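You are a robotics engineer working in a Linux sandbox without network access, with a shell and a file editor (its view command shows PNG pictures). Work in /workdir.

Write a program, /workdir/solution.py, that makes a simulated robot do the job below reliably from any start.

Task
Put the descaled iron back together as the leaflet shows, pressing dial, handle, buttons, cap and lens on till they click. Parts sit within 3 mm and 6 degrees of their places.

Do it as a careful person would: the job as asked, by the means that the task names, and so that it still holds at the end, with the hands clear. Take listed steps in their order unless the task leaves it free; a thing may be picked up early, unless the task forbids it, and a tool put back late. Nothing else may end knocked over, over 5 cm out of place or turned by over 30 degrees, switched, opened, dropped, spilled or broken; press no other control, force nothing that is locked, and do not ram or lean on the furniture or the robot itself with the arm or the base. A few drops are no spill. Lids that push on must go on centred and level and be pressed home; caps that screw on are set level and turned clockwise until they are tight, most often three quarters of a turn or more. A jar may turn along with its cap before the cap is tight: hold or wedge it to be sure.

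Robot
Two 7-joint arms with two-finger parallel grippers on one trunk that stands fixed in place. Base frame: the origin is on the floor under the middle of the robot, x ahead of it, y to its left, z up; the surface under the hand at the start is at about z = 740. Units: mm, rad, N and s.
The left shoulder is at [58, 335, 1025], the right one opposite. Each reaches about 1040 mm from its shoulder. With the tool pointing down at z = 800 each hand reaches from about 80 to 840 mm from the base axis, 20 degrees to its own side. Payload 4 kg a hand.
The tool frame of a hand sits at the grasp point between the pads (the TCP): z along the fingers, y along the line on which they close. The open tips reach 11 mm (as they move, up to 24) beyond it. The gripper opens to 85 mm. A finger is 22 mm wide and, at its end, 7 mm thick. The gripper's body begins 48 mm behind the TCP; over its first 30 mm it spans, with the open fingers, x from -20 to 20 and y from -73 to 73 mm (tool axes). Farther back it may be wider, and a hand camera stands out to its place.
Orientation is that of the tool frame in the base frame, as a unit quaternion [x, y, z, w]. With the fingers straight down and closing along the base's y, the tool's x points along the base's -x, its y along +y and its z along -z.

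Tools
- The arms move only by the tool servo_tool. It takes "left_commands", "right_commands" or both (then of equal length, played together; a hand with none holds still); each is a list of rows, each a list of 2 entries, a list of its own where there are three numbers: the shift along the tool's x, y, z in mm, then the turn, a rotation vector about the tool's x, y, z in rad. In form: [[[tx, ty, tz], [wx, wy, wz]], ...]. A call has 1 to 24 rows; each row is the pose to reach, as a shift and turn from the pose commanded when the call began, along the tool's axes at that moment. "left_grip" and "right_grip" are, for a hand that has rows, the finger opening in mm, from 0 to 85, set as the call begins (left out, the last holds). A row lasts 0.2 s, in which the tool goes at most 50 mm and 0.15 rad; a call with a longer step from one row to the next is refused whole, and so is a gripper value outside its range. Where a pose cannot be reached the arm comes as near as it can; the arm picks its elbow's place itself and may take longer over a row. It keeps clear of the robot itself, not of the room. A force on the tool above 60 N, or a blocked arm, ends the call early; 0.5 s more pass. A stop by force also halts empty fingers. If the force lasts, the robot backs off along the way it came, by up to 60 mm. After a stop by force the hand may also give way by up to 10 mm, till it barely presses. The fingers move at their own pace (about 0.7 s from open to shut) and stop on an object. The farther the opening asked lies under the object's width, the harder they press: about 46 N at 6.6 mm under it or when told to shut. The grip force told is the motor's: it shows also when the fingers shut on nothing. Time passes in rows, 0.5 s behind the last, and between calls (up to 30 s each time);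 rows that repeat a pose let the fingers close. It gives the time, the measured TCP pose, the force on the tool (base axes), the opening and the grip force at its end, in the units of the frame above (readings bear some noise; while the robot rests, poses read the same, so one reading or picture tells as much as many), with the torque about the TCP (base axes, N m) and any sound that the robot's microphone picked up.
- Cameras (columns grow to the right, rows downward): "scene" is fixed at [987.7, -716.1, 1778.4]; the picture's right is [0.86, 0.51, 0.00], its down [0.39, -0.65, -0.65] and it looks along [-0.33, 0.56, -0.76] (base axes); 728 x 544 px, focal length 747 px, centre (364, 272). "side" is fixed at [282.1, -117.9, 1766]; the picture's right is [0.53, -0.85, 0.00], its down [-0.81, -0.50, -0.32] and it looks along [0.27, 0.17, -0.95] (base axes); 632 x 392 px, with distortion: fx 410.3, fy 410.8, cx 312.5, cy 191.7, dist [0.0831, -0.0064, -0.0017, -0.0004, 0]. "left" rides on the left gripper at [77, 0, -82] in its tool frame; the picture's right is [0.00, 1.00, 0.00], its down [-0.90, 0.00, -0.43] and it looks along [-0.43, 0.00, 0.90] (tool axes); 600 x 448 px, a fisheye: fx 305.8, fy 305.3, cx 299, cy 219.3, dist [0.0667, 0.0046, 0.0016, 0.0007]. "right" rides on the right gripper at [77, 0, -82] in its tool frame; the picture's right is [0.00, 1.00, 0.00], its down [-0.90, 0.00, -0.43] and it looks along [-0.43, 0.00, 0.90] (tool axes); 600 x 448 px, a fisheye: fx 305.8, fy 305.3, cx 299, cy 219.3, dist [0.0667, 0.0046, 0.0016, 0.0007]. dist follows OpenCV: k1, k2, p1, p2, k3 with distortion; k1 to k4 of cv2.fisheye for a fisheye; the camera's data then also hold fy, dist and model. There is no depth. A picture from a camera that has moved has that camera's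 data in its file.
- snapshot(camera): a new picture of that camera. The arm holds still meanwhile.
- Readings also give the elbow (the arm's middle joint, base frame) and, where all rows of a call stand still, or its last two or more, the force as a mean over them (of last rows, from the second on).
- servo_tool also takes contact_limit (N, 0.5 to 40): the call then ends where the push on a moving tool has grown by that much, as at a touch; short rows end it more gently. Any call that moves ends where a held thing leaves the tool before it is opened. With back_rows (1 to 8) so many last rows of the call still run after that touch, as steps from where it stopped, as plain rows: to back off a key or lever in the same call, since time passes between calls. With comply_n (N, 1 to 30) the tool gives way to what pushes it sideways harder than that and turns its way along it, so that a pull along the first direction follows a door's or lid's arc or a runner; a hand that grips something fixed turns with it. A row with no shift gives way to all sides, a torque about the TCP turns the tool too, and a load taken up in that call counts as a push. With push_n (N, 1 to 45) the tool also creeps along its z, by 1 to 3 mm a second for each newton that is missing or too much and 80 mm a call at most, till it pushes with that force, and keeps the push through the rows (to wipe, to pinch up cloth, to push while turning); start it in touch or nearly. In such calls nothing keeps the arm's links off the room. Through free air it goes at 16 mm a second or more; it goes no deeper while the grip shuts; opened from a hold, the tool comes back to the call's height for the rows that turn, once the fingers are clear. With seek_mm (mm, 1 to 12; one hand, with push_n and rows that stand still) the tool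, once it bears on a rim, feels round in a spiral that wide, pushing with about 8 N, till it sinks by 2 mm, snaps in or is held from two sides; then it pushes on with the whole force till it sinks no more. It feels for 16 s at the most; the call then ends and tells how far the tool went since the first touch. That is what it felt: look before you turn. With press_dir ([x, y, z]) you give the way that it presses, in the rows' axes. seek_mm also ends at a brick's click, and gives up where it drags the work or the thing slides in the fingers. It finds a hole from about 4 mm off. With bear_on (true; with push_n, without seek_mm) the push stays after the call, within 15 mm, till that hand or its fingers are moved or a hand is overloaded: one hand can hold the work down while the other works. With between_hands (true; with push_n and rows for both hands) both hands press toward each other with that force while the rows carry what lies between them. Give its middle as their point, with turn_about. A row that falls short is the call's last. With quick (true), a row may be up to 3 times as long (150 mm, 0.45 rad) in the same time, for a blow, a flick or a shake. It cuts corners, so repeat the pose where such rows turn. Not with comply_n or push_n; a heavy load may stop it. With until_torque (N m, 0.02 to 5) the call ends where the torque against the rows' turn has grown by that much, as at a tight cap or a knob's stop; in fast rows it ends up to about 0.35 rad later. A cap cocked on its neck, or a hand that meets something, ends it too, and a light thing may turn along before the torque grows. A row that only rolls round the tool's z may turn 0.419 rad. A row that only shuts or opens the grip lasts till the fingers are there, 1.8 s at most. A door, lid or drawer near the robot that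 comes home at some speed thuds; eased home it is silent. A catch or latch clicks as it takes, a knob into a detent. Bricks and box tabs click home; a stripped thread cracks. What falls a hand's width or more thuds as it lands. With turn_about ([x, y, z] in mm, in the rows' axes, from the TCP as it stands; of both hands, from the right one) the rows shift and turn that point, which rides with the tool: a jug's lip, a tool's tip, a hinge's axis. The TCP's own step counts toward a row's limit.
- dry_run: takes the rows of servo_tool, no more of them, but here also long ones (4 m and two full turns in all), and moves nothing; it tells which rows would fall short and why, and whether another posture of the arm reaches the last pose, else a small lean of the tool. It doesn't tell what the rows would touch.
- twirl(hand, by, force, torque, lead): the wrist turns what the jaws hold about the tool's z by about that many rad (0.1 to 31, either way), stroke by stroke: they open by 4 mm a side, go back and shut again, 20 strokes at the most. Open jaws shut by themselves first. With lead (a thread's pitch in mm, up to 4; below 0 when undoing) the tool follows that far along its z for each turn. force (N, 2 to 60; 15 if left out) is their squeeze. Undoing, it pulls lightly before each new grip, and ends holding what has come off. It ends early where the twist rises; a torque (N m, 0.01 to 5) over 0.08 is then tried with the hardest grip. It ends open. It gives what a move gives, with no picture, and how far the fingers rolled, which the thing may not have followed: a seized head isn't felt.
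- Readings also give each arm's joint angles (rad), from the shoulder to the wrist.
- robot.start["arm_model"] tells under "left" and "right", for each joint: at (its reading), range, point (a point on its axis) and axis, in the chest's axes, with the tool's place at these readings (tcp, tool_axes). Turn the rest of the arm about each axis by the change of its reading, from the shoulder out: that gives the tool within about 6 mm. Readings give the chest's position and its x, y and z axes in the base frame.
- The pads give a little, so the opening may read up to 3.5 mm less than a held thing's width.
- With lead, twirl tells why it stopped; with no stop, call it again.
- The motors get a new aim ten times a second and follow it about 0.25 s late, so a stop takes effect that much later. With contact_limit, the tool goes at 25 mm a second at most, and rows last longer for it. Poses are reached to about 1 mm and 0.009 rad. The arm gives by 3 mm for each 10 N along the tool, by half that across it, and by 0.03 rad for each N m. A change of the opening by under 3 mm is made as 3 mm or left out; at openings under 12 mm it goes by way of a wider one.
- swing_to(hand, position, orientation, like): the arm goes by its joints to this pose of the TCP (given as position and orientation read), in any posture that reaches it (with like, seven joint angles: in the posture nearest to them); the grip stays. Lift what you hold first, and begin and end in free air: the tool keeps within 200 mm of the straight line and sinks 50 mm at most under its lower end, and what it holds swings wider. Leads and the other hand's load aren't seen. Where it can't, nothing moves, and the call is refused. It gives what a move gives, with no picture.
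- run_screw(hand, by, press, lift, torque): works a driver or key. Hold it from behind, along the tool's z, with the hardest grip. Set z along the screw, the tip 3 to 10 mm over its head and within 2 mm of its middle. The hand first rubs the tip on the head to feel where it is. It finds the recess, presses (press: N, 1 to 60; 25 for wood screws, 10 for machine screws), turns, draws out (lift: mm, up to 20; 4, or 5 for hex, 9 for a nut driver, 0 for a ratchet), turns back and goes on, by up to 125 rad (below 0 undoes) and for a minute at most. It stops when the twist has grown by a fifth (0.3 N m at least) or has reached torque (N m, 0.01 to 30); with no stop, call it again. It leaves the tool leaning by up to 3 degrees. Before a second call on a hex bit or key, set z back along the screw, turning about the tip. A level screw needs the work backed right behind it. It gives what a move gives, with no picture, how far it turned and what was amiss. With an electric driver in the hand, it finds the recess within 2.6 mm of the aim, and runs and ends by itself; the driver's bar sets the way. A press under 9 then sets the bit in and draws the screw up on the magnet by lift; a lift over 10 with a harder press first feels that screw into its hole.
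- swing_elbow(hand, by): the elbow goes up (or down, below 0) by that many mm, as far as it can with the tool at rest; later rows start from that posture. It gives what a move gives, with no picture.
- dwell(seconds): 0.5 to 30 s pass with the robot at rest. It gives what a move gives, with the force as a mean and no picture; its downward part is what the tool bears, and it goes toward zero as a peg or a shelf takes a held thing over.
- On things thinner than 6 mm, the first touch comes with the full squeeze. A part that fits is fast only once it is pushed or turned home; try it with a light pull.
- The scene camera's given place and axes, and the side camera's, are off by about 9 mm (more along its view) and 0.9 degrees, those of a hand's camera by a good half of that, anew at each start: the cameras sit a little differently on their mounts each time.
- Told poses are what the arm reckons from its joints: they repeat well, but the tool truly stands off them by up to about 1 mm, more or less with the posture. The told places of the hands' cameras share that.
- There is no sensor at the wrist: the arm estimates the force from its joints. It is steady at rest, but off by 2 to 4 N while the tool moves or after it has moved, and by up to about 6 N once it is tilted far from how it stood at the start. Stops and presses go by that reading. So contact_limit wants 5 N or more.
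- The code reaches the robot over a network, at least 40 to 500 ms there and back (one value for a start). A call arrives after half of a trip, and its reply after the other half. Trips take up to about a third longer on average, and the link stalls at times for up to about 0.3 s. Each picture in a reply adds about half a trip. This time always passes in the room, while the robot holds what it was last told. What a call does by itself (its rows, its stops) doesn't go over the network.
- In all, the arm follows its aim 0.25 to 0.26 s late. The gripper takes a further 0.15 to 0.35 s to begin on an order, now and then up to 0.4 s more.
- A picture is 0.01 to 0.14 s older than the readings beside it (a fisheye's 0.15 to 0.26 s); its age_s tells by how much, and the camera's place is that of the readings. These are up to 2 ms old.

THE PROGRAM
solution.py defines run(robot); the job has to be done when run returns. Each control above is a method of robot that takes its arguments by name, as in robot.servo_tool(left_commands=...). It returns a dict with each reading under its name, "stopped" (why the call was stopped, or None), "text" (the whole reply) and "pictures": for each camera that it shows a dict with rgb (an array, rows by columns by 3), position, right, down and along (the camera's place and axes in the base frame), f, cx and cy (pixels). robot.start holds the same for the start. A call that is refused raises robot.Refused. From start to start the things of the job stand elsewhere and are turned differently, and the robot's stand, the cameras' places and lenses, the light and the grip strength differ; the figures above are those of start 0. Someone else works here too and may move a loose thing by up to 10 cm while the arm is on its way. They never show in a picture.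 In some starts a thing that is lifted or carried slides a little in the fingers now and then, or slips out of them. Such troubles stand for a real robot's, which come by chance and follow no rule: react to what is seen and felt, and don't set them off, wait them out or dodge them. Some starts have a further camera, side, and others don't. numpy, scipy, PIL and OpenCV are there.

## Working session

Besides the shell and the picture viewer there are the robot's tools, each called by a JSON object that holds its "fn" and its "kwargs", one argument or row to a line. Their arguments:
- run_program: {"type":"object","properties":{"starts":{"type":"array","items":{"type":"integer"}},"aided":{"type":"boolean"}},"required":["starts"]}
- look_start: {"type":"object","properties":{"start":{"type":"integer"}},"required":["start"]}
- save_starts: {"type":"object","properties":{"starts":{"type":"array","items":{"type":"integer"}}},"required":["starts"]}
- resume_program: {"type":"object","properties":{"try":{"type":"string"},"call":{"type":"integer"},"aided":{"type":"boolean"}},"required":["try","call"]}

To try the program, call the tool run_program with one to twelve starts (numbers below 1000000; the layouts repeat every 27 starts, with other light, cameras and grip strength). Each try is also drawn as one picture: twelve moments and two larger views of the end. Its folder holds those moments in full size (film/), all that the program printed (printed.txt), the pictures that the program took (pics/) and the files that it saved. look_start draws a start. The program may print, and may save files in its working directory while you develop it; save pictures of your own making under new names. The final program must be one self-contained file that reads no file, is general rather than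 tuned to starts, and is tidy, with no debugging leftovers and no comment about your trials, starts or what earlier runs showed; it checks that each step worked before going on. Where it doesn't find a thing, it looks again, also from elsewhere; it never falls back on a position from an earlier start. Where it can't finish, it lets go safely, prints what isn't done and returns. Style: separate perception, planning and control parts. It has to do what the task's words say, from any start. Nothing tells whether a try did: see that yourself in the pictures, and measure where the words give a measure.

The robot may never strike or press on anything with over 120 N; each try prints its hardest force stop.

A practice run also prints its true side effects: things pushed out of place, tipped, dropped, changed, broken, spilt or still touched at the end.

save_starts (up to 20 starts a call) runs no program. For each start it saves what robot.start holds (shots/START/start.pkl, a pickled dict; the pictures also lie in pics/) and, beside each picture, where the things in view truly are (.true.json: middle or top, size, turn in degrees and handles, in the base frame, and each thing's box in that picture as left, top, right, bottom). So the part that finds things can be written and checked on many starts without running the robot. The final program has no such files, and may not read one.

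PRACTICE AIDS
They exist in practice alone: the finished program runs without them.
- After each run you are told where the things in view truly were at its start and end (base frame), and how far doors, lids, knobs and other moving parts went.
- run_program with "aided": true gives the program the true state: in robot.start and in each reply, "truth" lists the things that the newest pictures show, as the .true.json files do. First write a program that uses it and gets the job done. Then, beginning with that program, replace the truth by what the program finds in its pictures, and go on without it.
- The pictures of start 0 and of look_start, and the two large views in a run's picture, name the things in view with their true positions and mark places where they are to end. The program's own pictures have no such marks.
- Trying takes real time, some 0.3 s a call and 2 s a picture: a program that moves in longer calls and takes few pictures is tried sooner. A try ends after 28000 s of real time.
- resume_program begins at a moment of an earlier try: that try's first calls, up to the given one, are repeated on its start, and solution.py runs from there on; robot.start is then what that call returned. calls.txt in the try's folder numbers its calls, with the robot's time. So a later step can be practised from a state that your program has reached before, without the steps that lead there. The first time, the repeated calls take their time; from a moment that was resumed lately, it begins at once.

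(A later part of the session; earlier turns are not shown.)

```bash
cd /workdir; cat src/50_control*
```

```text
# ======================================================================================
# Control
# ======================================================================================

ROWS_PER_CALL = 20
TOUCH, BUMP = 7.0, 10.0

# How the arm yields to a push from below: upward in mm per N, then outward and tipping for each mm of that.
GIVE, DRIFT, TIPPING = 0.75, 0.23, 0.001
DEEPEST = 48.0


class Setback(Exception):
    """A step did not go as planned and may be tried again."""


class Blocked(Setback):
    """The arm lagged so far behind its aim that it gave up."""


class Lost(Setback):
    """The held part left the fingers."""


class Arm:
    """Moves one hand and keeps its latest readings. Rows count from the commanded pose, tracked here as the aim."""

    def __init__(self, robot, hand):
        self.robot, self.hand, self.reply = robot, hand, robot.start
        self.eye = Eye()
        self.bias = np.zeros(3)
        self.first_view = self.view_of(robot.start["pictures"][hand])
        self.aim = self.pose
        self.load, self.plan, self.parked, self.clicks = None, None, False, 0

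    def call(self, control, **arguments):
        try:
            self.reply = {**self.reply, **getattr(self.robot, control)(**arguments)}
        except self.robot.Refused as refusal:
            raise Setback(f"a move of the {self.hand} arm was refused: {refusal}") from None
        sounds = [line for line in self.reply["text"].splitlines() if line.startswith("heard")]
        self.clicks += any("snap" in line or "click" in line for line in sounds)
        return self.reply

    def reading(self, name):
        return np.array(self.reply[f"{self.hand}_{name}"], float)

    @property
    def pose(self):
        return frame(self.reading("position") + self.bias, Rotation.from_quat(self.reading("orientation")).as_matrix())

    @property
    def width(self):
        return float(self.reading("width"))

    @property
    def grasp(self):
        """The tool's pose in the frame of the part that it holds."""
        return inverse(self.load.parent.pose @ self.load.pose)

    def view_of(self, picture):
        view = View(self.eye, picture, self.width)
        self.bias += (view.pose[:3, 3] - self.pose[:3, 3]) * (0.5 if self.bias.any() else 1)
        return view

    def settle(self):
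        """Lets the free arm come to rest, and squares the aim with where it stands."""
        for _ in range(4):
            before = self.reading("position")
            self.call("dwell", seconds=0.5)
            if np.linalg.norm(self.reading("position") - before) < 1.5:
                break
        miss = untwist(inverse(self.aim) @ self.pose)
        self.aim = self.aim @ twist(miss * (0.6 if np.linalg.norm(miss * (1, 1, 1, 100, 100, 100)) < 1.3 else 1))

    def look(self):
        self.settle()
        return self.view_of(self.call("snapshot", camera=self.hand)["pictures"][self.hand])

    def servo(self, poses, grip=None, bearing=False, **options):
        """One servo call through these poses. Tells whether the hand arrived, or bears on something as it should."""
        steps = [untwist(inverse(self.aim) @ pose).tolist() for pose in poses]
        options[f"{self.hand}_commands"] = [[step[:3], step[3:]] for step in steps]
        if grip is not None:
            options[f"{self.hand}_grip"] = float(np.clip(grip, 0, 85))
        stopped = self.call("servo_tool", **options)["stopped"]
        miss = untwist(inverse(poses[-1]) @ self.pose)
        close, text = np.linalg.norm(miss[:3]) < 6 and np.linalg.norm(miss[3:]) < 0.04, self.reply["text"]
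        arrived = (close or bearing and "out of reach" not in text) and not stopped and "commanded pose" not in text
        self.aim, self.parked = poses[-1] if arrived else self.pose, False
        if stopped and "as much as was asked" not in stopped and (self.load or "held thing" not in stopped):
            trouble = Lost if "held thing" in stopped else Blocked if "blocked" in stopped else Setback
            raise trouble(f"the {self.hand} arm {stopped}")
        return arrived

    def rows_through(self, waypoints):
        rows = [self.aim]
        for waypoint in waypoints:
            rows += between(rows[-1], waypoint)
        return rows[1:]

    def follow(self, waypoints, grip=None, **options):
        rows = self.rows_through(waypoints)
        rows = [row for row, before in zip(rows, [self.aim] + rows) if not np.allclose(row, before, atol=1e-6)] or rows[-1:]
        return all(self.servo(rows[k:k + ROWS_PER_CALL], grip, **options) for k in range(0, len(rows), ROWS_PER_CALL))

    def raise_elbow(self):
        if abs(self.reading("joint angles")[2]) > 0.35:
            self.call("swing_elbow", hand=self.hand, by=300)
            self.aim = self.pose

    def unwind(self):
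        """Brings a stuck arm back to its usual posture, high over the table."""
        self.rise(max(TABLE + 280 - self.aim[2, 3], 0))
        pose = frame((450, 300 * SIDE[self.hand], TABLE + 330), pointing_down(np.pi))
        self.call("swing_to", hand=self.hand, position=pose[:3, 3].tolist(), like=joint_angles(self.hand, pose).tolist(),
                  orientation=Rotation.from_matrix(pose[:3, :3]).as_quat().tolist())
        self.aim = self.pose

    def fly(self, goal, obstacles, grip=None):
        """Goes to the goal with the fingers and their load above all that lies on the table."""
        goal = within_reach(self.hand, goal)
        load = apply(inverse(self.grasp), self.load.kind.shape.corners) if self.load else np.zeros((0, 3))
        for attempt in range(4):
            arrived = self.follow(route(self.hand, self.aim, goal, load, obstacles), grip)
            self.unwind() if attempt == 2 and not arrived else self.raise_elbow()
            if arrived:
                return
        raise Setback(f"the {self.hand} arm falls short of its goal")

    def park(self, obstacles):
        if not self.parked:
            side = SIDE[self.hand]
            self.fly(frame((450, 520 * side, TABLE + 250), pointing_down(np.pi * side)), obstacles)
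            self.parked = True

    def plumb(self, top, height):
        """Waypoints straight up or down from a pose, as far as the arm's reach allows."""
        return [within_reach(self.hand, shifted(top, z=z)) for z in np.linspace(0, height, int(abs(height) / 25) + 2)]

    def rise(self, height):
        self.follow(self.plumb(self.aim, height)[1:])

    def descend_to(self, goal):
        """Goes level to above the goal, and then straight down, unless something is in the way."""
        self.follow(self.plumb(goal, max(self.aim[2, 3] - goal[2, 3], 0))[::-1], contact_limit=BUMP)

    def set_grip(self, width):
        self.servo([self.aim], grip=width)

    def relax(self):
        """Takes the load off what the hand bears on."""
        if self.pose[2, 3] - self.aim[2, 3] > 1.5:
            self.servo(between(self.aim, at_height(self.aim, self.pose[2, 3]), 3), bearing=True)

    def feel_down(self, goal, depth, force=TOUCH, hop=0.0):
        """Goes, after a hop, over the goal and down to that depth under it, but only till it meets the force.

        Gives the height over the goal at which it came to rest."""
        top, bottom = at_height(goal, self.aim[2, 3] + hop), shifted(goal, z=-depth)
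        rows = self.rows_through([shifted(self.aim, z=hop)] * bool(hop) + [top, top])
        rows += between(top, bottom, min(int(abs(top[2, 3] - bottom[2, 3]) / 4) + 1, 24 - len(rows)))
        if self.servo(rows, bearing=True, contact_limit=force):
            self.relax()
        else:
            self.aim = at_height(goal, self.pose[2, 3])
        return self.pose[2, 3] - goal[2, 3]

    def bear_down(self, goal, forces, enough, slant=(0, 0, 0)):
        """Presses with each force in turn, allowing for how the arm yields, till enough(height over the goal)."""
        anchor, unloaded = self.aim, self.reading("contact_force")[2]
        outward = unit((anchor[:3, 3] - SHOULDER[self.hand]) * (1, 1, 0))
        with suppress(Blocked):
            for force in forces:
                height, push = self.pose[2, 3], max(self.reading("contact_force")[2] - unloaded, 0)
                lag = height - self.aim[2, 3]
                depth = np.clip(lag + (force - push) * (lag + 10 * GIVE) / (push + 10), 0, DEEPEST)
                place = at_height(anchor, height)[:3, 3] + depth * (slant - UP - DRIFT * outward)
                aim = frame(place, Rotation.from_rotvec(TIPPING * depth * np.cross(UP, outward)).as_matrix() @ anchor[:3, :3])
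                self.servo(self.rows_through([aim] * 4), bearing=True)
                if enough(self.pose[2, 3] - goal[2, 3]):
                    break
        self.servo(between(self.aim, at_height(anchor, self.pose[2, 3]), 3), bearing=True)
        return self.pose[2, 3] - goal[2, 3]
```

```bash
cd /workdir; cat src/10_geometry.py src/20_parts.py
```

```text
"""Reassembles the cordless steam iron in the order of its leaflet.

Parts: geometry, shapes, perception, planning, control, the job. Units: mm, rad, N.
A pose is a 4x4 matrix; a part's frame has its origin under its foot and x toward the iron's nose.
"""
from collections import namedtuple
from contextlib import suppress
from copy import copy
from functools import cached_property, lru_cache
from itertools import islice, product

import cv2
import numpy as np
from scipy.spatial.transform import Rotation

# ======================================================================================
# Geometry
# ======================================================================================

HANDS = ("left", "right")
UP = np.array([0.0, 0.0, 1.0])


def rot_z(angle):
    c, s = np.cos(angle), np.sin(angle)
    return np.array([[c, -s, 0], [s, c, 0], [0, 0, 1.0]])


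def rot_y(angle):
    c, s = np.cos(angle), np.sin(angle)
    return np.array([[c, 0, s], [0, 1.0, 0], [-s, 0, c]])


def frame(position=(0, 0, 0), rotation=np.eye(3)):
    pose = np.eye(4)
    pose[:3, :3], pose[:3, 3] = rotation, position
    return pose


def level(x, y, z, yaw=0.0):
    return frame((x, y, z), rot_z(yaw))


HALF_TURN = level(0, 0, 0, np.pi)


def twist(vector):
    """The pose with the given shift (first three) and rotation vector (last three)."""
    return frame(vector[:3], cv2.Rodrigues(np.array(vector[3:6], float))[0])


def untwist(pose):
    return np.r_[pose[:3, 3], Rotation.from_matrix(pose[:3, :3]).as_rotvec()]


def inverse(pose):
    return frame(-pose[:3, :3].T @ pose[:3, 3], pose[:3, :3].T)


def apply(pose, points):
    return np.asarray(points, float) @ pose[:3, :3].T + pose[:3, 3]


def shifted(pose, x=0.0, y=0.0, z=0.0):
    return frame(pose[:3, 3] + (x, y, z), pose[:3, :3])


def yaw_of(pose):
    return np.arctan2(pose[1, 0], pose[0, 0])


def lean_of(pose):
    return np.arccos(np.clip(pose[2, 2], -1, 1))


def wrap(angle):
    return (angle + np.pi) % (2 * np.pi) - np.pi


def unit(vectors):
    return vectors / np.maximum(np.linalg.norm(vectors, axis=-1, keepdims=True), 1e-12)


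def pointing_down(yaw, tilt=0.0):
    """Tool axes with the fingers down; at yaw 0 the camera is on the -x side and tilt swings the tips to +x."""
    return rot_z(yaw) @ rot_y(-tilt) @ np.diag([-1.0, 1.0, -1.0])


def circle(diameter, x=0.0, y=0.0, sides=24):
    angles = np.arange(sides) * 2 * np.pi / sides
    return np.c_[x + diameter / 2 * np.cos(angles), y + diameter / 2 * np.sin(angles)]


def rounded(corners, radius):
    """The outline with its sharp corners rounded."""
    corners, outline = np.asarray(corners, float), []
    for before, corner, after in zip(np.roll(corners, 1, 0), corners, np.roll(corners, -1, 0)):
        back, ahead = unit(before - corner), unit(after - corner)
        turn = np.pi - np.arccos(np.clip(back @ ahead, -1, 1))
        if turn < 0.6 or radius <= 0:
            outline.append(corner)
            continue
        reach = radius * np.tan(turn / 2)
        centre = corner + unit(back + ahead) * np.hypot(reach, radius)
        start = np.r_[corner + back * reach - centre, 0]
        outline += [centre + (rot_z(turn * k / 5) @ start)[:2] for k in range(6)]
    return np.array(outline)


def mirrored(half, radius=0.0):
    """An outline from its half at y > 0, given from the nose to the back."""
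    other = [(x, -y) for x, y in half[::-1] if y > 0]
    return rounded(list(half) + other, radius)


def slab(back, front, width, radius=0.0):
    return mirrored([(front, width / 2), (back, width / 2)], radius)


def bow(back, nose, width, power, radius, cut=None):
    """The iron's pointed outline, cut off square at x = cut."""
    stations = np.linspace(nose, back if cut is None else cut, 14 if cut is None else 8)
    return mirrored([(x, width / 2 * (1 - ((x - back) / (nose - back)) ** power)) for x in stations], radius)


class Solid:
    """A convex body between two outlines with matching corners."""

    def __init__(self, low, bottom, top, high=None, drawn=True):
        self.low = np.c_[low, np.full(len(low), float(bottom))]
        self.high = np.c_[low if high is None else high, np.full(len(low), float(top))]
        self.drawn = drawn
        low_next, high_next = np.roll(self.low, -1, 0), np.roll(self.high, -1, 0)
        self.sides = unit(np.cross(high_next - self.low, self.high - low_next))
        self.set_hull(np.vstack([self.low, self.high]), np.vstack([self.sides, UP, -UP]))

    def set_hull(self, corners, normals):
        self.corners, self.normals = corners, normals
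        self.offsets = (corners @ normals.T).max(0)
        self.centre = corners.mean(0)
        self.radius = np.linalg.norm(corners - self.centre, axis=1).max()

    def distance(self, points):
        """A lower bound of the distance to the body, negative inside it."""
        return (points @ self.normals.T - self.offsets).max(-1)

    def hides(self, points, eye, margin=0.0):
        """Which of the points the body hides from the eye."""
        rays = unit(points - eye)
        near = np.linalg.norm(np.cross(rays, self.centre - eye), axis=1) < self.radius + 2 * margin
        at_point = points[near] @ self.normals.T - self.offsets - margin
        at_eye = eye @ self.normals.T - self.offsets - margin
        crossing = at_point / (at_point - at_eye + 1e-12)
        enter = np.where(at_point > 0, np.where(at_eye < 0, crossing, 2.0), 0.0).max(1)
        leave = np.where((at_point <= 0) & (at_eye > 0), crossing, 1.0).min(1)
        near[near] = enter < leave
        return near

    def edges(self):
        """Start, end and the normals of the two adjoining faces, for every edge."""
        up = np.tile(UP, (len(self.low), 1))
        return [(self.high, np.roll(self.high, -1, 0), up, self.sides),
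                (self.low, np.roll(self.low, -1, 0), -up, self.sides),
                (self.low, self.high, np.roll(self.sides, 1, 0), self.sides)]


def rim(outline, height, facing=UP):
    """The edges of a hole in a level face."""
    start = np.c_[outline, np.full(len(outline), float(height))]
    end = np.roll(start, -1, 0)
    return start, end, np.tile(facing, (len(start), 1)), unit(np.cross(UP, end - start))


class Shape:
    """Solids and holes, with sample points along the edges. The true edges stray from these by the roughness."""

    def __init__(self, solids, rims=(), spacing=2.0, roughness=0.0):
        self.solids, self.roughness = solids, roughness
        groups = [(k, *edge) for k, solid in enumerate(solids) if solid.drawn for edge in solid.edges()]
        groups += [(-1, *edge) for edge in rims]
        rows = []
        for owner, start, end, first, second in groups:
            for a, b, n1, n2 in zip(start, end, first, second):
                count = max(1, round(np.linalg.norm(b - a) / spacing))
                along = (np.arange(count)[:, None] + 0.5) / count
                rows.append(np.c_[a + along * (b - a), np.tile(np.r_[unit(b - a), n1, n2, owner], (count, 1))])
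        rows = np.vstack(rows)
        beside = rows[:, :3] + 0.3 * (rows[:, 9:12] - rows[:, 6:9] * (abs(rows[:, 8:9]) > 0.99))
        for k, solid in enumerate(solids):
            keep = (solid.distance(beside) > 0) | (rows[:, 12] == k) | (rows[:, 12] < 0)
            rows, beside = rows[keep], beside[keep]
        self.points, self.tangents, self.first, self.second = (rows[:, i:i + 3] for i in (0, 3, 6, 9))
        self.owner = rows[:, 12].astype(int)
        self.crease = (self.first * self.second).sum(1) < 0.8
        self.measure()

    def measure(self):
        self.corners = np.vstack([solid.corners for solid in self.solids])
        self.height = self.corners[:, 2].max()
        self.reach = np.linalg.norm(self.corners[:, :2], axis=1).max()

    def moved(self, pose):
        """A copy of the shape in that pose."""
        shape, turn = copy(self), pose[:3, :3].T
        shape.points, shape.solids = apply(pose, self.points), [copy(solid) for solid in self.solids]
        shape.tangents, shape.first, shape.second = self.tangents @ turn, self.first @ turn, self.second @ turn
        for solid in shape.solids:
            solid.set_hull(apply(pose, solid.corners), solid.normals @ turn)
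        shape.measure()
        return shape

    def seen_from(self, eye):
        """Indices of the edge samples in sight of the eye (given in the shape's frame)."""
        facing_first = ((eye - self.points) * self.first).sum(1) > 0
        facing_second = ((eye - self.points) * self.second).sum(1) > 0
        outline = facing_first != facing_second
        index = np.flatnonzero(np.where(self.owner < 0, facing_first, outline | (facing_first & self.crease)))
        lifted = self.points[index] + 0.3 * unit(eye - self.points[index]) + 0.05 * UP
        for k, solid in enumerate(self.solids):
            keep = ~solid.hides(lifted, eye) | (self.owner[index] == k)
            index, lifted = index[keep], lifted[keep]
        return index

    def hides(self, points, eye, margin=0.0):
        return np.any([solid.hides(points, eye, margin) for solid in self.solids], axis=0)

    def distance(self, points):
        return np.min([solid.distance(points) for solid in self.solids], axis=0)


# ======================================================================================
# The parts and the gripper
# ======================================================================================

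TABLE = 740.0
QUARTER = np.pi / 2
ONE_WAY, TWO_WAYS, ANY_WAY = 1, 2, 24

# A thing's colour against the table's (brightness, red over green, green over blue, as logarithms), how far
# that varies, and the height at which its outline shows best.
Look = namedtuple("Look", "tint spread height")

# The tool's tilts for ordinary work, and by its yaw those that keep the hand clear of the table when it rights a part.
TILTS = np.radians([0, -7, 7, -14, 14, -21, 21, -28, 28, -35, 35, -42])
RIGHTING_TILTS = {np.pi: np.radians([30, 35, 25]), 0: np.radians([-55, -60, -65])}

# A way to hold a part: where along its x, the yaw of the tool, the width between the pads, the finger tips'
# heights over its foot, how far off the pads' middle it may sit, and the tool's tilts.
Grip = namedtuple("Grip", "x yaw width tips slides tilts", defaults=[(0,), TILTS])

# A spot at which the finger tips press a part home: where along its x, how high it is, its radius, the opening,
# and how much the push slants along its x.
Push = namedtuple("Push", "x top radius width slant", defaults=[0, 0])

# turns: its equivalent yaws. rims: the heights over its seat at which it meets a guide, first the one on which it
# lands when off centre. early: how far above its seat the fingers may let go. bore: the width of the hole in a knob's
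# foot. For a part that has fallen over, righted: the kind that the next step makes of it, and rest: the pose of its
# upright frame in its present one.
Kind = namedtuple("Kind", "name shape look turns grips pushes rims early clicks bore righted rest",
                  defaults=[ONE_WAY, (), (), (), 0, False, 0, None, np.eye(4)])


def post(diameter, bottom, top, x=0.0, y=0.0):
    return Solid(circle(diameter, x, y, 24 if diameter < 12 else 48), bottom, top)


def knob(name, diameter, height, bore, look, rims, slides=(0,), roughness=0.0):
    """A round part that clicks onto a stem."""
    shape = Shape([post(diameter, 0, height)], [rim(circle(bore), 0, -UP)], roughness=roughness)
    grip, push = Grip(0, 0, round(diameter + 0.1), (2,), slides), Push(0, round(height + 0.75), min(round(diameter / 2), 11))
    return Kind(name, shape, look, ANY_WAY, [grip], [push], rims, clicks=True, bore=bore)


def soleplate_shape():
    solids = [Solid(bow(-113.3, 115.2, 112.5, 2.75, 5.1), 0, 4.1), Solid(bow(-109.3, 109.8, 102.3, 2.75, 5.1), 4.1, 16)]
    pins = [post(6.1, 16, 43, x, y) for x, y in ((-91.8, 16), (-91.8, -16), (6.3, 0))]
    return Shape(solids + pins, [rim(circle(16.7, 48.2), 16), rim(slab(-58.7, -21.4, 27.2), 16)])


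def skirt_shape():
    holes = [circle(7, -90, 16), circle(7, -90, -16), circle(7, 8.1), circle(17, 50.1), slab(-57.2, -18.8, 28.6)]
    body = Solid(bow(-110.9, 113.1, 110.2, 2.75, 5.7), 0, 16, bow(-108.1, 111.7, 104.3, 2.75, 5.7))
    return Shape([body], [rim(hole, 16) for hole in holes])


def tank_shape():
    solids = [Solid(bow(-160.9, 58.6, 96.8, 2.75, 4.5, -50), 0, 14), Solid(bow(-160.9, 52.4, 90.6, 2.75, 3.6, -47.5), 14, 24.2),
              Solid(mirrored([(21.3, 15), (-0.1, 24.1), (-50.1, 24.1)], 5.5), 24.2, 54), post(13.2, 24.2, 32, 36.4)]
    holes = [circle(13.5, -23.9, 12.5), circle(13.5, -23.9, -12.5), circle(8.8, 6.2)]
    return Shape(solids, [rim(hole, 54) for hole in holes] + [rim(circle(8.6, 36.4), 32)])


def heel_shape():
    return Shape([Solid(slab(-19, 19, 96, 7), 0, 14.5), Solid(slab(-17.5, 17.5, 95.5, 5), 14.5, 34, slab(-16.3, 16.3, 47.8, 1)),
                  Solid(slab(-16, 16, 43.8, 1), 34, 54), Solid(slab(-7.4, 7.4, 20, 0.5), 54, 65)])


def handle_shape():
    outlines = [mirrored([(-47.7, 14), (-56.7, 22.8), (-85.8, 22.8)], 7), slab(-54.7, 16.1, 28.1),
                mirrored([(86.2, 15), (65.4, 24), (18.1, 24), (10.1, 14)], 7)]
    solids = [Solid(outline, bottom, top) for outline in outlines for bottom, top in ((0, 13.8), (13.8, 24.1))]
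    holes = [circle(9.2, 41, 12.5), circle(9.2, 41, -12.5), circle(17.2, 71.1)]
    return Shape(solids + [post(6.1, 24.1, 29.5, -69)], [rim(hole, 24.1) for hole in holes])


def thermostat_shape():
    blocks = [Solid(slab(-18.1, 18.1, 26.1, 3), 0, 13.1), Solid(slab(-16, 16, 20, 2.2), 13.1, 20)]
    return Shape(blocks + [post(12.1, 20, 27), post(6, 27, 37)])


def rod_shape():
    return Shape([post(4, 0, 16), post(7.2, 16, 60), post(15.7, 60, 98.2), Solid(circle(15.7, sides=48), 98.2, 100, circle(12.2, sides=48))])


def rack_shape():
    """The rack, with its origin under the rod."""
    blocks = [Solid(slab(x - 15, x + 15, 30, 3), 6, top) for x, top in ((-151, 22), (-101, 22), (-51, 22), (0, 40))]
    return Shape([Solid(slab(-171, 19, 40, 3), 0, 6)] + blocks)


def leaflet_shape():
    """The leaning sheet on its stand; its origin lies under a strip along the lower edge."""
    return Shape([Solid(slab(-15, 15, 420), 0, 0.5, drawn=False), Solid(slab(-15, -13, 420), 0, 262, slab(142, 144, 420)),
                  Solid(slab(-12, 190, 418), 0, 240, slab(132, 190, 418), drawn=False)], spacing=8)


@lru_cache(None)
def gripper_at(width):
    """The palm and the fingers at this opening, in the tool frame."""
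    tip, half = tip_reach(width), width / 2

    def band(x, inner, outer, side):
        return slab(-x, x, outer - inner) + (0, side * (inner + outer) / 2)

    solids = [Solid(slab(-38, 38, 84), -130, -74)]
    for side in (1, -1):
        solids += [Solid(band(11, half, half + 6.5, side), tip - 38, tip),
                   Solid(band(7.5, half + 6, half + 14, side), tip - 40, tip - 5, band(7.5, half + 6, half + 12.5, side)),
                   Solid(band(17, half + 1, half + 14, side), tip - 46, tip - 39),
                   Solid(band(20, 5, 68, side), -90, tip - 46, band(17, half + 1, half + 29, side))]
    return Shape(solids, spacing=3.0)


def tip_reach(width):
    """How far the finger tips reach beyond the TCP at this opening."""
    return np.sqrt(57.5 ** 2 - (width / 2 - 5.7) ** 2) - 34.2


def grey(brightness, spread, height):
    return Look((brightness, -0.18, -0.29), (spread, 0.07, 0.08), height)


def fallen(kind, rotation, righted):
    """The kind as it rests on the table after that turn."""
    corners = kind.shape.corners @ rotation.T
    rest = frame(-(corners.min(0) + corners.max(0) * (1, 1, 0)) / (2, 2, 1), rotation)
    shape, grips = kind.shape.moved(rest), []
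    for grip in kind.grips:
        x, _, z = apply(rest, (grip.x, 0, grip.tips[-1] + 6))
        if abs((rotation @ rot_z(grip.yaw))[1, 1]) > 0.9 and grip.yaw < np.pi:
            grips += [Grip(x, yaw, grip.width, (max(z - 8, 1.5),), tilts=tilts) for yaw, tilts in RIGHTING_TILTS.items()]
    look = (CREAM if kind is THERMOSTAT else kind.look)._replace(height=0.75 * shape.height)
    turns = kind.turns if rotation[2, 2] < -0.9 else ONE_WAY
    return Kind(kind.name, shape, look, turns, grips, bore=kind.bore, righted=righted, rest=rest)


def misplaced(kind):
    """The fallen kind where no hand can turn it: its first step is to be laid, as it is, somewhere else."""
    grips, length = [grip._replace(tilts=TILTS) for grip in kind.grips], np.ptp(kind.shape.corners[:, 0])
    by_the_ends = [grip._replace(x=0, yaw=grip.yaw + QUARTER, width=length) for grip in grips if length < 66]
    return kind._replace(righted=kind, grips=grips + by_the_ends)


def rests_of(kind):
    """The kind upright, on its side and, if it is a knob, upside down."""
    sides = [fallen(kind, rot_y(QUARTER) @ rot_z(yaw), kind) for yaw in ((0, QUARTER) if kind is THERMOSTAT else (0,))]
    return [kind] + sides + [fallen(kind, rot_y(np.pi), sides[0])] * (kind.bore > 0)


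BUILT_UP = Look((0, -0.3, -0.31), (0.5, 0.45, 0.1), 26)
CREAM = Look((0.2, -0.1, 0), (0.4, 0.12, 0.35), 25)
CAMERA_AND_WRIST = Shape([Solid(slab(38, 112, 50), -135, -70), post(96, -310, -130)], spacing=12)
TABLE_TOP = Kind("table", Shape([Solid(slab(0, 1500, 3000), -500, 0)], spacing=1000), None)
LEAFLET = Kind("leaflet", leaflet_shape(), grey(0.35, 0.3, 0))
RACK = Kind("rack", rack_shape(), Look((-0.65, 0.05, -0.05), (0.35, 0.12, 0.14), 15))
SOLEPLATE = Kind("soleplate", soleplate_shape(), grey(0.2, 0.17, 12), ONE_WAY, [Grip(-91.8, yaw, 38, (34,)) for yaw in (0, np.pi)])
THERMOSTAT = Kind("thermostat", thermostat_shape(), Look((-0.05, 0.03, 0.45), (0.35, 0.15, 0.25), 19), TWO_WAYS,
                  [Grip(0, 0, 26, (8, 5.5)), Grip(0, QUARTER, 36, (8, 5.5))], [Push(0, 38, 3)], (8,), early=2)
SEAL = Kind("seal", Shape([post(15.8, 0, 30.4)], [rim(circle(5.9), 31.8), rim(circle(5.9), 0, -UP)]),
            Look((-0.3, 0.65, -0.05), (0.3, 0.25, 0.15), 24), ANY_WAY, [Grip(0, 0, 16, (14,))], [Push(0, 32, 8)], (8,))
SKIRT = Kind("skirt", skirt_shape(), grey(-0.3, 0.22, 12), ONE_WAY, [Grip(-83.2, yaw, 52, (7,)) for yaw in (QUARTER, -QUARTER)],
             [Push(-5, 16, 11, 60)], (28, 25.5, 23, 20.5, 18, 12), early=12)
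TANK = Kind("tank", tank_shape(), Look((-0.15, -1.0, -0.35), (0.35, 0.35, 0.12), 24), ONE_WAY,
            [Grip(-14, yaw, 48, (32,)) for yaw in (0, np.pi)] + [Grip(-14.4, yaw, 71.4, (37,)) for yaw in (QUARTER, -QUARTER)],
            [Push(-8, 54, 11)], (12, 7.7))
HEEL = Kind("heel rest", heel_shape(), grey(0.3, 0.3, 28), ONE_WAY,
            [Grip(0, k * QUARTER, (44, 32)[k % 2], (38,)) for k in range(4)], [Push(0, 65, 8)], (12,))
DIAL = knob("dial", 52.5, 14.6, 6, Look((0.2, -0.16, 0.25), (0.25, 0.07, 0.2), 12), (10,), roughness=0.8)
PUMP = Kind("pump", Shape([post(12.6, 1, 29.7), post(7.4, 29.7, 61)]), grey(0.3, 0.3, 25), ANY_WAY,
            [Grip(0, 0, 8, (38,))], [Push(0, 62, 4)], (30,))
HANDLE = Kind("handle", handle_shape(), grey(-0.2, 0.22, 20), ONE_WAY, [Grip(-4, yaw, 28, (4,)) for yaw in (0, np.pi)],
              [Push(x, 24, 11, slant=-0.2) for x in (-42, -52)], (32, 11), clicks=True)
BUTTON = knob("button", 17.6, 13.9, 9, Look((-0.1, -0.55, -0.72), (0.35, 0.2, 0.22), 11), (8,), (0, 3, -3))
ROD = Kind("rod", rod_shape(), Look((-0.1, -0.6, 0.16), (0.4, 0.2, 0.17), 85),
           ANY_WAY, [Grip(0, 0, 16, (84,))], [Push(0, 100, 8)], (56, 80, 40, 20, 10), early=8)
LENS = knob("lens", 15.7, 12.8, 6.5, Look((0, 0.2, 0.55), (0.3, 0.2, 0.35), 9), (5,))
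CAP = knob("cap", 20.8, 15.5, 15, grey(0.35, 0.2, 13), (8,), (0, 4, -4, 7.5, -7.5), roughness=0.8)

# How a part may come to rest after a fall. The broad, flat ones land as they were held.
RESTS = {kind.name: [kind] for kind in (SKIRT, TANK, HANDLE)}
RESTS |= {kind.name: rests_of(kind) for kind in (THERMOSTAT, SEAL, HEEL, DIAL, PUMP, BUTTON, ROD, LENS, CAP)}

# The leaflet's steps: the part, the part that locates it, and its seat in that one's frame.
STEPS = [(THERMOSTAT, SOLEPLATE, (-40, 0, 8)), (SEAL, SOLEPLATE, (48.2, 0, 8)), (SKIRT, SOLEPLATE, (-1.85, 0, 16)),
         (TANK, SOLEPLATE, (42, 0, 32)), (HEEL, SOLEPLATE, (-91.8, 0, 32)), (DIAL, THERMOSTAT, (0, 0, 27)),
         (PUMP, TANK, (-23.9, 12.5, 24)), (PUMP, TANK, (-23.9, -12.5, 24)), (HANDLE, SOLEPLATE, (-22.9, 0, 86)),
         (BUTTON, HANDLE, (41, 12.5, 24)), (BUTTON, HANDLE, (41, -12.5, 24)), (ROD, HANDLE, (71.1, 0, -56)),
         (CAP, TANK, (36.4, 0, 24.2)), (LENS, HANDLE, (-69, 0, 24))]

# Where pumps and rod stand in the rack, and the heights at which the rod meets the rim of its hole.
RACKED = [(PUMP, (-101, 0, 6)), (PUMP, (-51, 0, 6)), (ROD, (0, 0, 6))]
RACK_RIMS = (34, 18)
```

```bash
cd /workdir; cat src/30_perception.py src/32_search.py
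```

```text
# ======================================================================================
# Perception: fitting shapes to the edges in the hand cameras' pictures
# ======================================================================================

NOMINAL_MOUNT = frame((77, 0, -82), rot_y(np.radians(-25.5)) @ rot_z(QUARTER))
TO_TINT = np.float32([[1 / 3, 1, 0], [1 / 3, -1, 1], [1 / 3, 0, -1]])
GLARE = 98.0

# How far a pose may be off (x, y, z in mm, then the three turns in rad); zero holds that axis.
MOUNT_PLAY = (5, 5, 5, 0.012, 0.012, 0.012)
ARM_PLAY = (0.5, 0.5, 0.5, 0.001, 0.001, 0.001)
ON_TABLE = (6, 6, 0, 0, 0, 0.1)
FIXED = (0,) * 6


class Body:
    """Something rigid, posed in its parent's frame or, without a parent, in the base frame."""

    def __init__(self, kind, pose, parent=None):
        self.kind, self.stand, self.left_seat, self.handled = kind, None, None, False
        self.put(pose, parent)

    def put(self, pose, parent=None, askew=False):
        self.pose, self.seat, self.parent, self.askew = pose, pose, parent, askew

    def world(self, view=None):
        return self.pose if self.parent is None else self.parent.world(view) @ self.pose

    def chain(self):
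        return [self] + (self.parent.chain() if self.parent else [])


def clearance(points, bodies):
    """How near the points, given in the base frame, come to any of the bodies."""
    return min((body.kind.shape.distance(apply(inverse(body.world()), points)).min() for body in bodies), default=np.inf)


class Tool(Body):
    """A hand's tool frame, which stands wherever it stood for the given view."""

    def world(self, view=None):
        return view.pose


class Eye(Body):
    """A hand's camera; its pose on the tool is calibrated from the pictures."""

    def __init__(self):
        super().__init__(None, NOMINAL_MOUNT, Tool(None, None))
        self.table_tint = None


class View:
    """A fisheye picture and the tool pose from which it was taken."""

    kind = None

    def __init__(self, eye, picture, width):
        axes = np.column_stack([picture["right"], picture["down"], picture["along"]])
        self.pose = frame(picture["position"], Rotation.from_matrix(axes).as_matrix()) @ inverse(NOMINAL_MOUNT)
        self.eye, self.gripper = eye, gripper_at(round(min(width, 85)))
        self.focal = np.array([picture["f"], picture["fy"]])
        self.centre = np.array([picture["cx"], picture["cy"]])
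        self.bend = np.r_[np.array(picture["dist"])[3::-1], 1]
        self.rgb = np.asarray(picture["rgb"], np.float32) / 255
        self.lab = cv2.GaussianBlur(cv2.cvtColor(self.rgb, cv2.COLOR_RGB2Lab), (0, 0), 0.6)

    @cached_property
    def tint(self):
        return np.log(cv2.GaussianBlur(self.rgb, (0, 0), 1) + 0.02) @ TO_TINT

    def pose_of(self, body):
        """The body's pose in the camera's frame."""
        return inverse(self.eye.world(self)) @ body.world(self)

    def project(self, points):
        radius = np.maximum(np.hypot(points[..., 0], points[..., 1]), 1e-9)
        angle = np.arctan2(radius, points[..., 2])
        return points[..., :2] * (angle * np.polyval(self.bend, angle ** 2) / radius)[..., None] * self.focal + self.centre

    def rays(self, pixels):
        """The directions, in the camera's frame, in which these pixels look."""
        bent, angles = (pixels - self.centre) / self.focal, np.linspace(0, 1.5, 300)
        angle = np.interp(np.linalg.norm(bent, axis=-1, keepdims=True), angles * np.polyval(self.bend, angles ** 2), angles)
        return np.concatenate([unit(bent) * np.sin(angle), np.cos(angle)], axis=-1)

    def contains(self, pixels, margin=3):
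        return ((pixels > margin) & (pixels < np.array(self.lab.shape[1::-1]) - 1 - margin)).all(-1)

    def unhidden(self, points, others):
        """Which points (in the camera's frame) are in the picture, and behind neither the gripper nor the others."""
        seen = self.contains(self.project(points))
        seen[seen] = ~self.gripper.hides(apply(self.eye.pose, points[seen]), self.eye.pose[:3, 3], 1.0)
        lifted = points - 0.8 * unit(points)
        for other in others:
            if seen.any():
                into = inverse(self.pose_of(other))
                seen[seen] = ~other.kind.shape.hides(apply(into, lifted[seen]), into[:3, 3])
        return seen

    def unexplained(self, known):
        """A picture that is 1 where neither the gripper nor a known thing shows."""
        rows, columns = self.lab.shape[:2]
        pixels = np.mgrid[1.5:columns:4, 1.5:rows:4].T
        free = self.unhidden(2000 * self.rays(pixels).reshape(-1, 3), known).reshape(pixels.shape[:2])
        return cv2.resize(cv2.erode(free.astype(np.float32), np.ones((3, 3))), (columns, rows))


def sample(picture, pixels, interpolation=cv2.INTER_LINEAR):
    return cv2.remap(picture, pixels.astype(np.float32), None, interpolation, borderMode=cv2.BORDER_REPLICATE)


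class Outline:
    """The edge samples of one body that one view should show, and where the picture has them."""

    def __init__(self, view, body, others):
        self.view, self.body = view, body
        shape, pose = body.kind.shape, view.pose_of(body)
        index = shape.seen_from(inverse(pose)[:3, 3])
        index = index[view.unhidden(apply(pose, shape.points[index]), [other for other in others if other is not body])]
        self.points = shape.points[index]
        self.pixels = view.project(apply(pose, self.points))
        self.along = unit(view.project(apply(pose, self.points + 0.1 * shape.tangents[index])) - self.pixels)
        self.across = self.along[:, ::-1] * (-1, 1)
        self.offsets = self.weights = np.zeros(len(index))
        self.stray = shape.roughness * view.focal[0] / np.linalg.norm(pose[:3, 3])

    def contrast(self, radius):
        """The colour step across each sample, at every half pixel up to the radius."""
        steps = np.arange(-radius - 1, radius + 1.01, 0.5)
        line = self.pixels[:, None] + steps[:, None] * self.across[:, None]
        profile = np.mean([sample(self.view.lab, line + k * self.along[:, None], cv2.INTER_CUBIC) for k in (-1.5, 0, 1.5)], 0)
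        return steps[1:-1], np.linalg.norm(profile[:, 2:] - profile[:, :-2], axis=2)

    def snap(self, radius):
        """Lets each sample find a strong edge near it."""
        radius += round(2 * self.stray) / 2
        steps, contrast = self.contrast(radius)
        before, middle, after = contrast[:, :-2], contrast[:, 1:-1], contrast[:, 2:]
        score = np.where((middle >= before) & (middle > after), middle * np.exp(-(steps[1:-1] / radius) ** 2), 0)
        best = np.arange(len(score)), score.argmax(1)
        bend = np.minimum(before[best] - 2 * middle[best] + after[best], -1e-6)
        self.offsets = np.clip(steps[1:-1][best[1]] + 0.25 * (before[best] - after[best]) / bend, -radius, radius)
        self.weights = np.clip((middle[best] - 1.5) / 5, 0, 1) * (score[best] > 0)

    def slide(self, radius):
        """Lets the outline as a whole find its edges, from farther off."""
        steps, contrast = self.contrast(radius)
        shifts = np.mgrid[-radius:radius + 1, -radius:radius + 1].reshape(2, -1).T
        shifts = shifts[np.hypot(*shifts.T) <= radius]
        columns = np.rint(2 * (self.across @ shifts.T - steps[0])).astype(int)
        strength = cv2.blur(np.minimum(contrast, 8), (5, 1))
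        self.offsets = self.across @ shifts[np.take_along_axis(strength, columns, 1).sum(0).argmax()]
        self.weights = np.ones(len(self.points))

    def moved(self):
        """How far each sample has moved across its edge since the outline was laid out."""
        pixels = self.view.project(apply(self.view.pose_of(self.body), self.points))
        return ((pixels - self.pixels) * self.across).sum(1)

    def slopes(self, node, play):
        """How the samples move across their edges with each axis of the node's pose, in units of its play."""
        pose, columns = node.pose, []
        for step in np.diag(play):
            node.pose = pose @ twist(1e-3 * step)
            columns.append(1e3 * self.moved())
        node.pose = pose
        return np.column_stack(columns)


def outlines(views, bodies, others):
    laid_out = [Outline(view, body, others) for view in views for body in bodies]
    return [outline for outline in laid_out if len(outline.points) >= 8]


def play_of(body, play):
    return np.array(play) * (1, 1, 1, 1, 1, body.kind.turns != ANY_WAY)


def fit(views, play, others=(), radii=(4, 2.5, 1.5)):
    """Moves the bodies and cameras in play, {node: how far it may be off}, till their edges lie on those pictured."""
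    nodes = list(play)
    bodies = [node for node in nodes if node.kind]
    starts = [node.pose for node in nodes]
    state = np.zeros(6 * len(nodes))
    for radius in radii:
        found = outlines(views, bodies, {*others, *bodies})
        if not found:
            return
        slopes = []
        for outline in found:
            outline.slide(radius) if radius > 5 else outline.snap(radius)
            acting = outline.body.chain() + [outline.view, outline.view.eye]
            slopes.append(np.hstack([outline.slopes(node, play[node]) if node in acting else np.zeros((len(outline.points), 6))
                                     for node in nodes]))
        slopes, step = np.vstack(slopes), np.zeros(len(state))
        offsets = np.concatenate([outline.offsets for outline in found])
        weights = np.concatenate([outline.weights * 8 / np.sqrt(len(outline.points)) for outline in found])
        stray = np.concatenate([np.full(len(outline.points), outline.stray) for outline in found])
        for attempt in range(8):
            scale = 2 * stray + radius / min(attempt + 1, 5)
            robust = weights / (1 + stray ** 2) / (1 + ((offsets - slopes @ step) / scale) ** 2)
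            weighted = slopes.T * robust
            step = np.linalg.solve(weighted @ slopes + np.eye(len(state)), weighted @ offsets - state)
        state += step
        for node, start, change in zip(nodes, starts, state.reshape(-1, 6)):
            node.pose = start @ twist(change * play[node])


def edge_count(views, bodies, others):
    """How many of the bodies' edge samples the pictures bear out, and of how many. One lost in glare counts for less."""
    hits, total = 0.0, 1e-9
    for outline in outlines(views, bodies, {*others, *bodies}):
        outline.snap(1.5)
        found = outline.weights * (abs(outline.offsets) < 1 + outline.stray)
        glare = sample(outline.view.lab, outline.pixels[None])[0, :, 0] > GLARE
        hits, total = hits + found.sum(), total + np.maximum(found, 1 - 0.65 * glare).sum()
    return hits, total


def edge_support(views, bodies, others):
    """The share of the bodies' edges that the pictures bear out."""
    hits, total = edge_count(views, bodies, others)
    return hits / total


# ======================================================================================
# Perception: finding things by their colour and outline
# ======================================================================================

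CELL = 2.0
WORK_AREA = np.array([[320.0, -580.0], [940.0, 580.0]])
TABLE_SPREAD = (0.2, 0.04, 0.05)
BORE_DARKNESS = 0.22
LEAST_MATCH, FAIR_MATCH, LEAST_SUPPORT, LEAST_SCORE = 0.12, 0.3, 0.28, 0.65


def level_grid(area, z, cell=CELL):
    """Points on a level plane, indexed by x and then y."""
    x, y = np.mgrid[area[0, 0]:area[1, 0]:cell, area[0, 1]:area[1, 1]:cell]
    return np.stack([x, y, np.full(x.shape, z)], axis=-1)


def around(pose, distance):
    return pose[:2, 3] + np.array([[-distance], [distance]])


def measure_table_tint(views):
    """The table's colour as this camera shows it: the middle one of all that it sees there."""
    tints = []
    for view in views:
        points = apply(inverse(view.eye.world(view)), level_grid(WORK_AREA + [[100], [-90]], TABLE, 10).reshape(-1, 3))
        column, row = view.project(points[view.unhidden(points, ())]).astype(int).T
        tints.append(view.tint[row, column])
    return np.median(np.vstack(tints), axis=0)


def bell(offsets, spread):
    return np.exp(-0.5 * ((offsets / np.float32(spread)) ** 2).sum(-1))


@lru_cache(32)
def tableness(view):
    """How well each pixel matches the table around it, whose sheen and shade vary from place to place."""
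    small = cv2.resize(view.tint, None, fx=0.25, fy=0.25, interpolation=cv2.INTER_AREA)
    local = view.eye.table_tint
    for spread in ((0.5, 0.12, 0.2), (0.25, 0.06, 0.08)):
        weight = bell(small - local, spread)[..., None]
        blurred = cv2.GaussianBlur(np.dstack([small * weight, weight]), (0, 0), 7)
        local = (blurred[..., :3] + 0.01 * view.eye.table_tint) / (blurred[..., 3:] + 0.01)
    return bell(view.tint - cv2.resize(local, view.tint.shape[1::-1]), TABLE_SPREAD)


def likeness(view, look):
    """How much more each pixel looks like the thing than like the table."""
    saturated = np.minimum((view.eye.table_tint + np.float32(look.tint)) @ np.linalg.inv(TO_TINT), 0) @ TO_TINT
    thing = bell(view.tint - saturated, look.spread)
    return thing / (thing + 3 * tableness(view) + 0.15)


def mosaic(views, look, points, known):
    """The likeness at points of a level plane, averaged over the views that see them."""
    total, weights = np.zeros((2, *points.shape[:2]), np.float32)
    for view in views:
        local = apply(inverse(view.eye.world(view)), points)
        pixels = view.project(local)
        weight = sample(view.unexplained(known), pixels) * view.contains(pixels) * (300 / np.linalg.norm(local, axis=-1)) ** 3
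        total += weight * sample(likeness(view, look), pixels)
        weights += weight
    return total / (weights + 0.02)


def paint(picture, points, corner, value):
    """Fills the points' convex outline in a picture of a level grid that begins at the corner."""
    cv2.fillConvexPoly(picture, cv2.convexHull(np.rint((points[:, 1::-1] - corner[::-1]) / CELL).astype(np.int32)), value)


def stencil(kind, yaw):
    """Weights that favour the thing's footprint and penalise a band around it."""
    half = int((kind.shape.reach + 16) / CELL)
    inside = np.zeros((2 * half + 1,) * 2, np.uint8)
    for solid in kind.shape.solids[:1 if kind is LEAFLET else None]:
        if solid.corners[:, 2].min() <= kind.look.height:
            paint(inside, solid.corners @ rot_z(yaw).T, np.full(2, -half * CELL), 1)
    apart = cv2.distanceTransform(1 - inside, cv2.DIST_L2, 3) * CELL
    band = (apart > 4) & (apart < 15)
    return (inside / inside.sum() - band / band.sum()).astype(np.float32)


def candidates(kind, look, views, area, floor, known):
    """Level poses at which colour and footprint match, from the five likeliest places, each with its match."""
    pad = int((kind.shape.reach + 16) / CELL)
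    points = level_grid(area + [[-pad * CELL], [pad * CELL]], floor + look.height)
    picture = mosaic(views, look, points, known)
    steps = 1 if kind.turns == ANY_WAY else int(np.clip(kind.shape.reach / 4, 12, 30)) * 2 // kind.turns
    yaws = np.arange(steps) * 2 * np.pi / kind.turns / steps
    match = np.stack([cv2.filter2D(picture, -1, stencil(kind, yaw))[pad:-pad, pad:-pad].ravel() for yaw in yaws])
    places = points[pad:-pad, pad:-pad, :2].reshape(-1, 2)
    for _ in range(5):
        near = np.linalg.norm(places - places[match.max(0).argmax()], axis=1) < 12 + kind.shape.reach / 3
        peaks = match[:, near].max(1)
        enough = np.maximum(max(0.7 * peaks.max(), LEAST_MATCH), 0.92 * np.maximum(np.roll(peaks, 1), np.roll(peaks, -1)))
        for k in np.argsort(-peaks):
            if peaks[k] > enough[k]:
                yield level(*places[near][match[k, near].argmax()], floor, yaws[k]), peaks[k]
        match[:, near] = -1


def best_views(body, views, known, count=3):
    """The nearest views that show most of the body."""
    corners = body.kind.shape.corners[::3]
    shares = [view.unhidden(apply(view.pose_of(body), corners), known).mean() for view in views]
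    shown = [view for view, share in zip(views, shares) if share > 0.75 * max(shares)]
    return sorted(shown, key=lambda view: np.linalg.norm(view.pose_of(body)[:3, 3]))[:count]


def find(group, views, known, area=WORK_AREA, floor=TABLE, guesses=()):
    """Looks for the group's first body, which carries the others, and puts it there. Tells whether it was found.

    It tries where the body was last seen, the guesses, and where its colour shows."""
    body, best_pose, best_score = group[0], group[0].pose, 0.0
    look = BUILT_UP if any(part.kind is SKIRT for part in group[1:]) else body.kind.look
    play = {part: FIXED for part in group} | {body: play_of(body, ON_TABLE)}
    guesses = [(pose, FAIR_MATCH) for pose in (body.pose, *guesses) if pose is not None]
    for pose, match in guesses + list(candidates(body.kind, look, views, area, floor, known)):
        if match + 0.85 < best_score:
            continue
        body.pose, supports, changes = pose, [], []
        for view in best_views(body, views, known):
            body.pose = pose
            fit([view], play, known, (14, 7, 3, 2))
            supports.append(edge_support([view], group, known))
            changes.append(untwist(inverse(pose) @ body.pose))
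        if supports and np.mean(supports) > LEAST_SUPPORT and match + np.mean(supports) > best_score:
            best_pose, best_score = pose @ twist(np.median(changes, axis=0)), match + np.mean(supports)
    body.pose = best_pose
    return best_score > LEAST_SCORE


def wrong_end(body, view, known):
    """From 0 to 1: how clearly a knob shows a plain face where its bore should be, or a dark hole in its top."""
    shape, pose, bore = RESTS[body.kind.name][0].shape, view.pose_of(body) @ body.kind.rest, body.kind.bore
    for z, sign in ((0, 1), (shape.height, -1)):
        rings = [np.c_[circle(diameter), np.full(24, z)] for diameter in (bore / 2, min(bore + 6, bore / 2 + shape.reach))]
        rings = apply(pose, rings)
        if sign * unit(rings[0, 0]) @ pose[:3, 2] > 0.35 and view.unhidden(np.vstack(rings), known).all():
            middle, face = np.log(sample(view.rgb, view.project(rings)).max(-1) + 0.02)
            darkness = np.percentile(face, 40) - np.percentile(middle, 20)
            return np.clip(sign * (1 - darkness / BORE_DARKNESS), 0, 1)
    return 0


def evidence(body, views, known):
    """Grows with each of the body's edges that shows and falls with each that doesn't, so it tells like shapes apart."""
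    views = best_views(body, views, known, 4)
    fit(views, {body: play_of(body, (1, 1, 1, 0.02, 0.02, 0.03))}, known, (2.5, 1.5))
    hits, total = edge_count(views, [body], known)
    against = 0.4 * total + sum(15 * wrong_end(body, view, known) for view in views if body.kind.bore)
    return (hits - against) / max(len(views), 1)


def find_ends(body, guesses, views, known):
    """Slides a long thing along its y, from each guess, to where its edges fit best; its colour hardly tells that."""
    poses, supports = [guess @ frame((0, y, 0)) for guess in guesses for y in range(-200, 201, 4)], []
    for body.pose in poses:
        supports.append(edge_support(views, [body], known))
    body.pose = poses[np.argmax(supports)]
```

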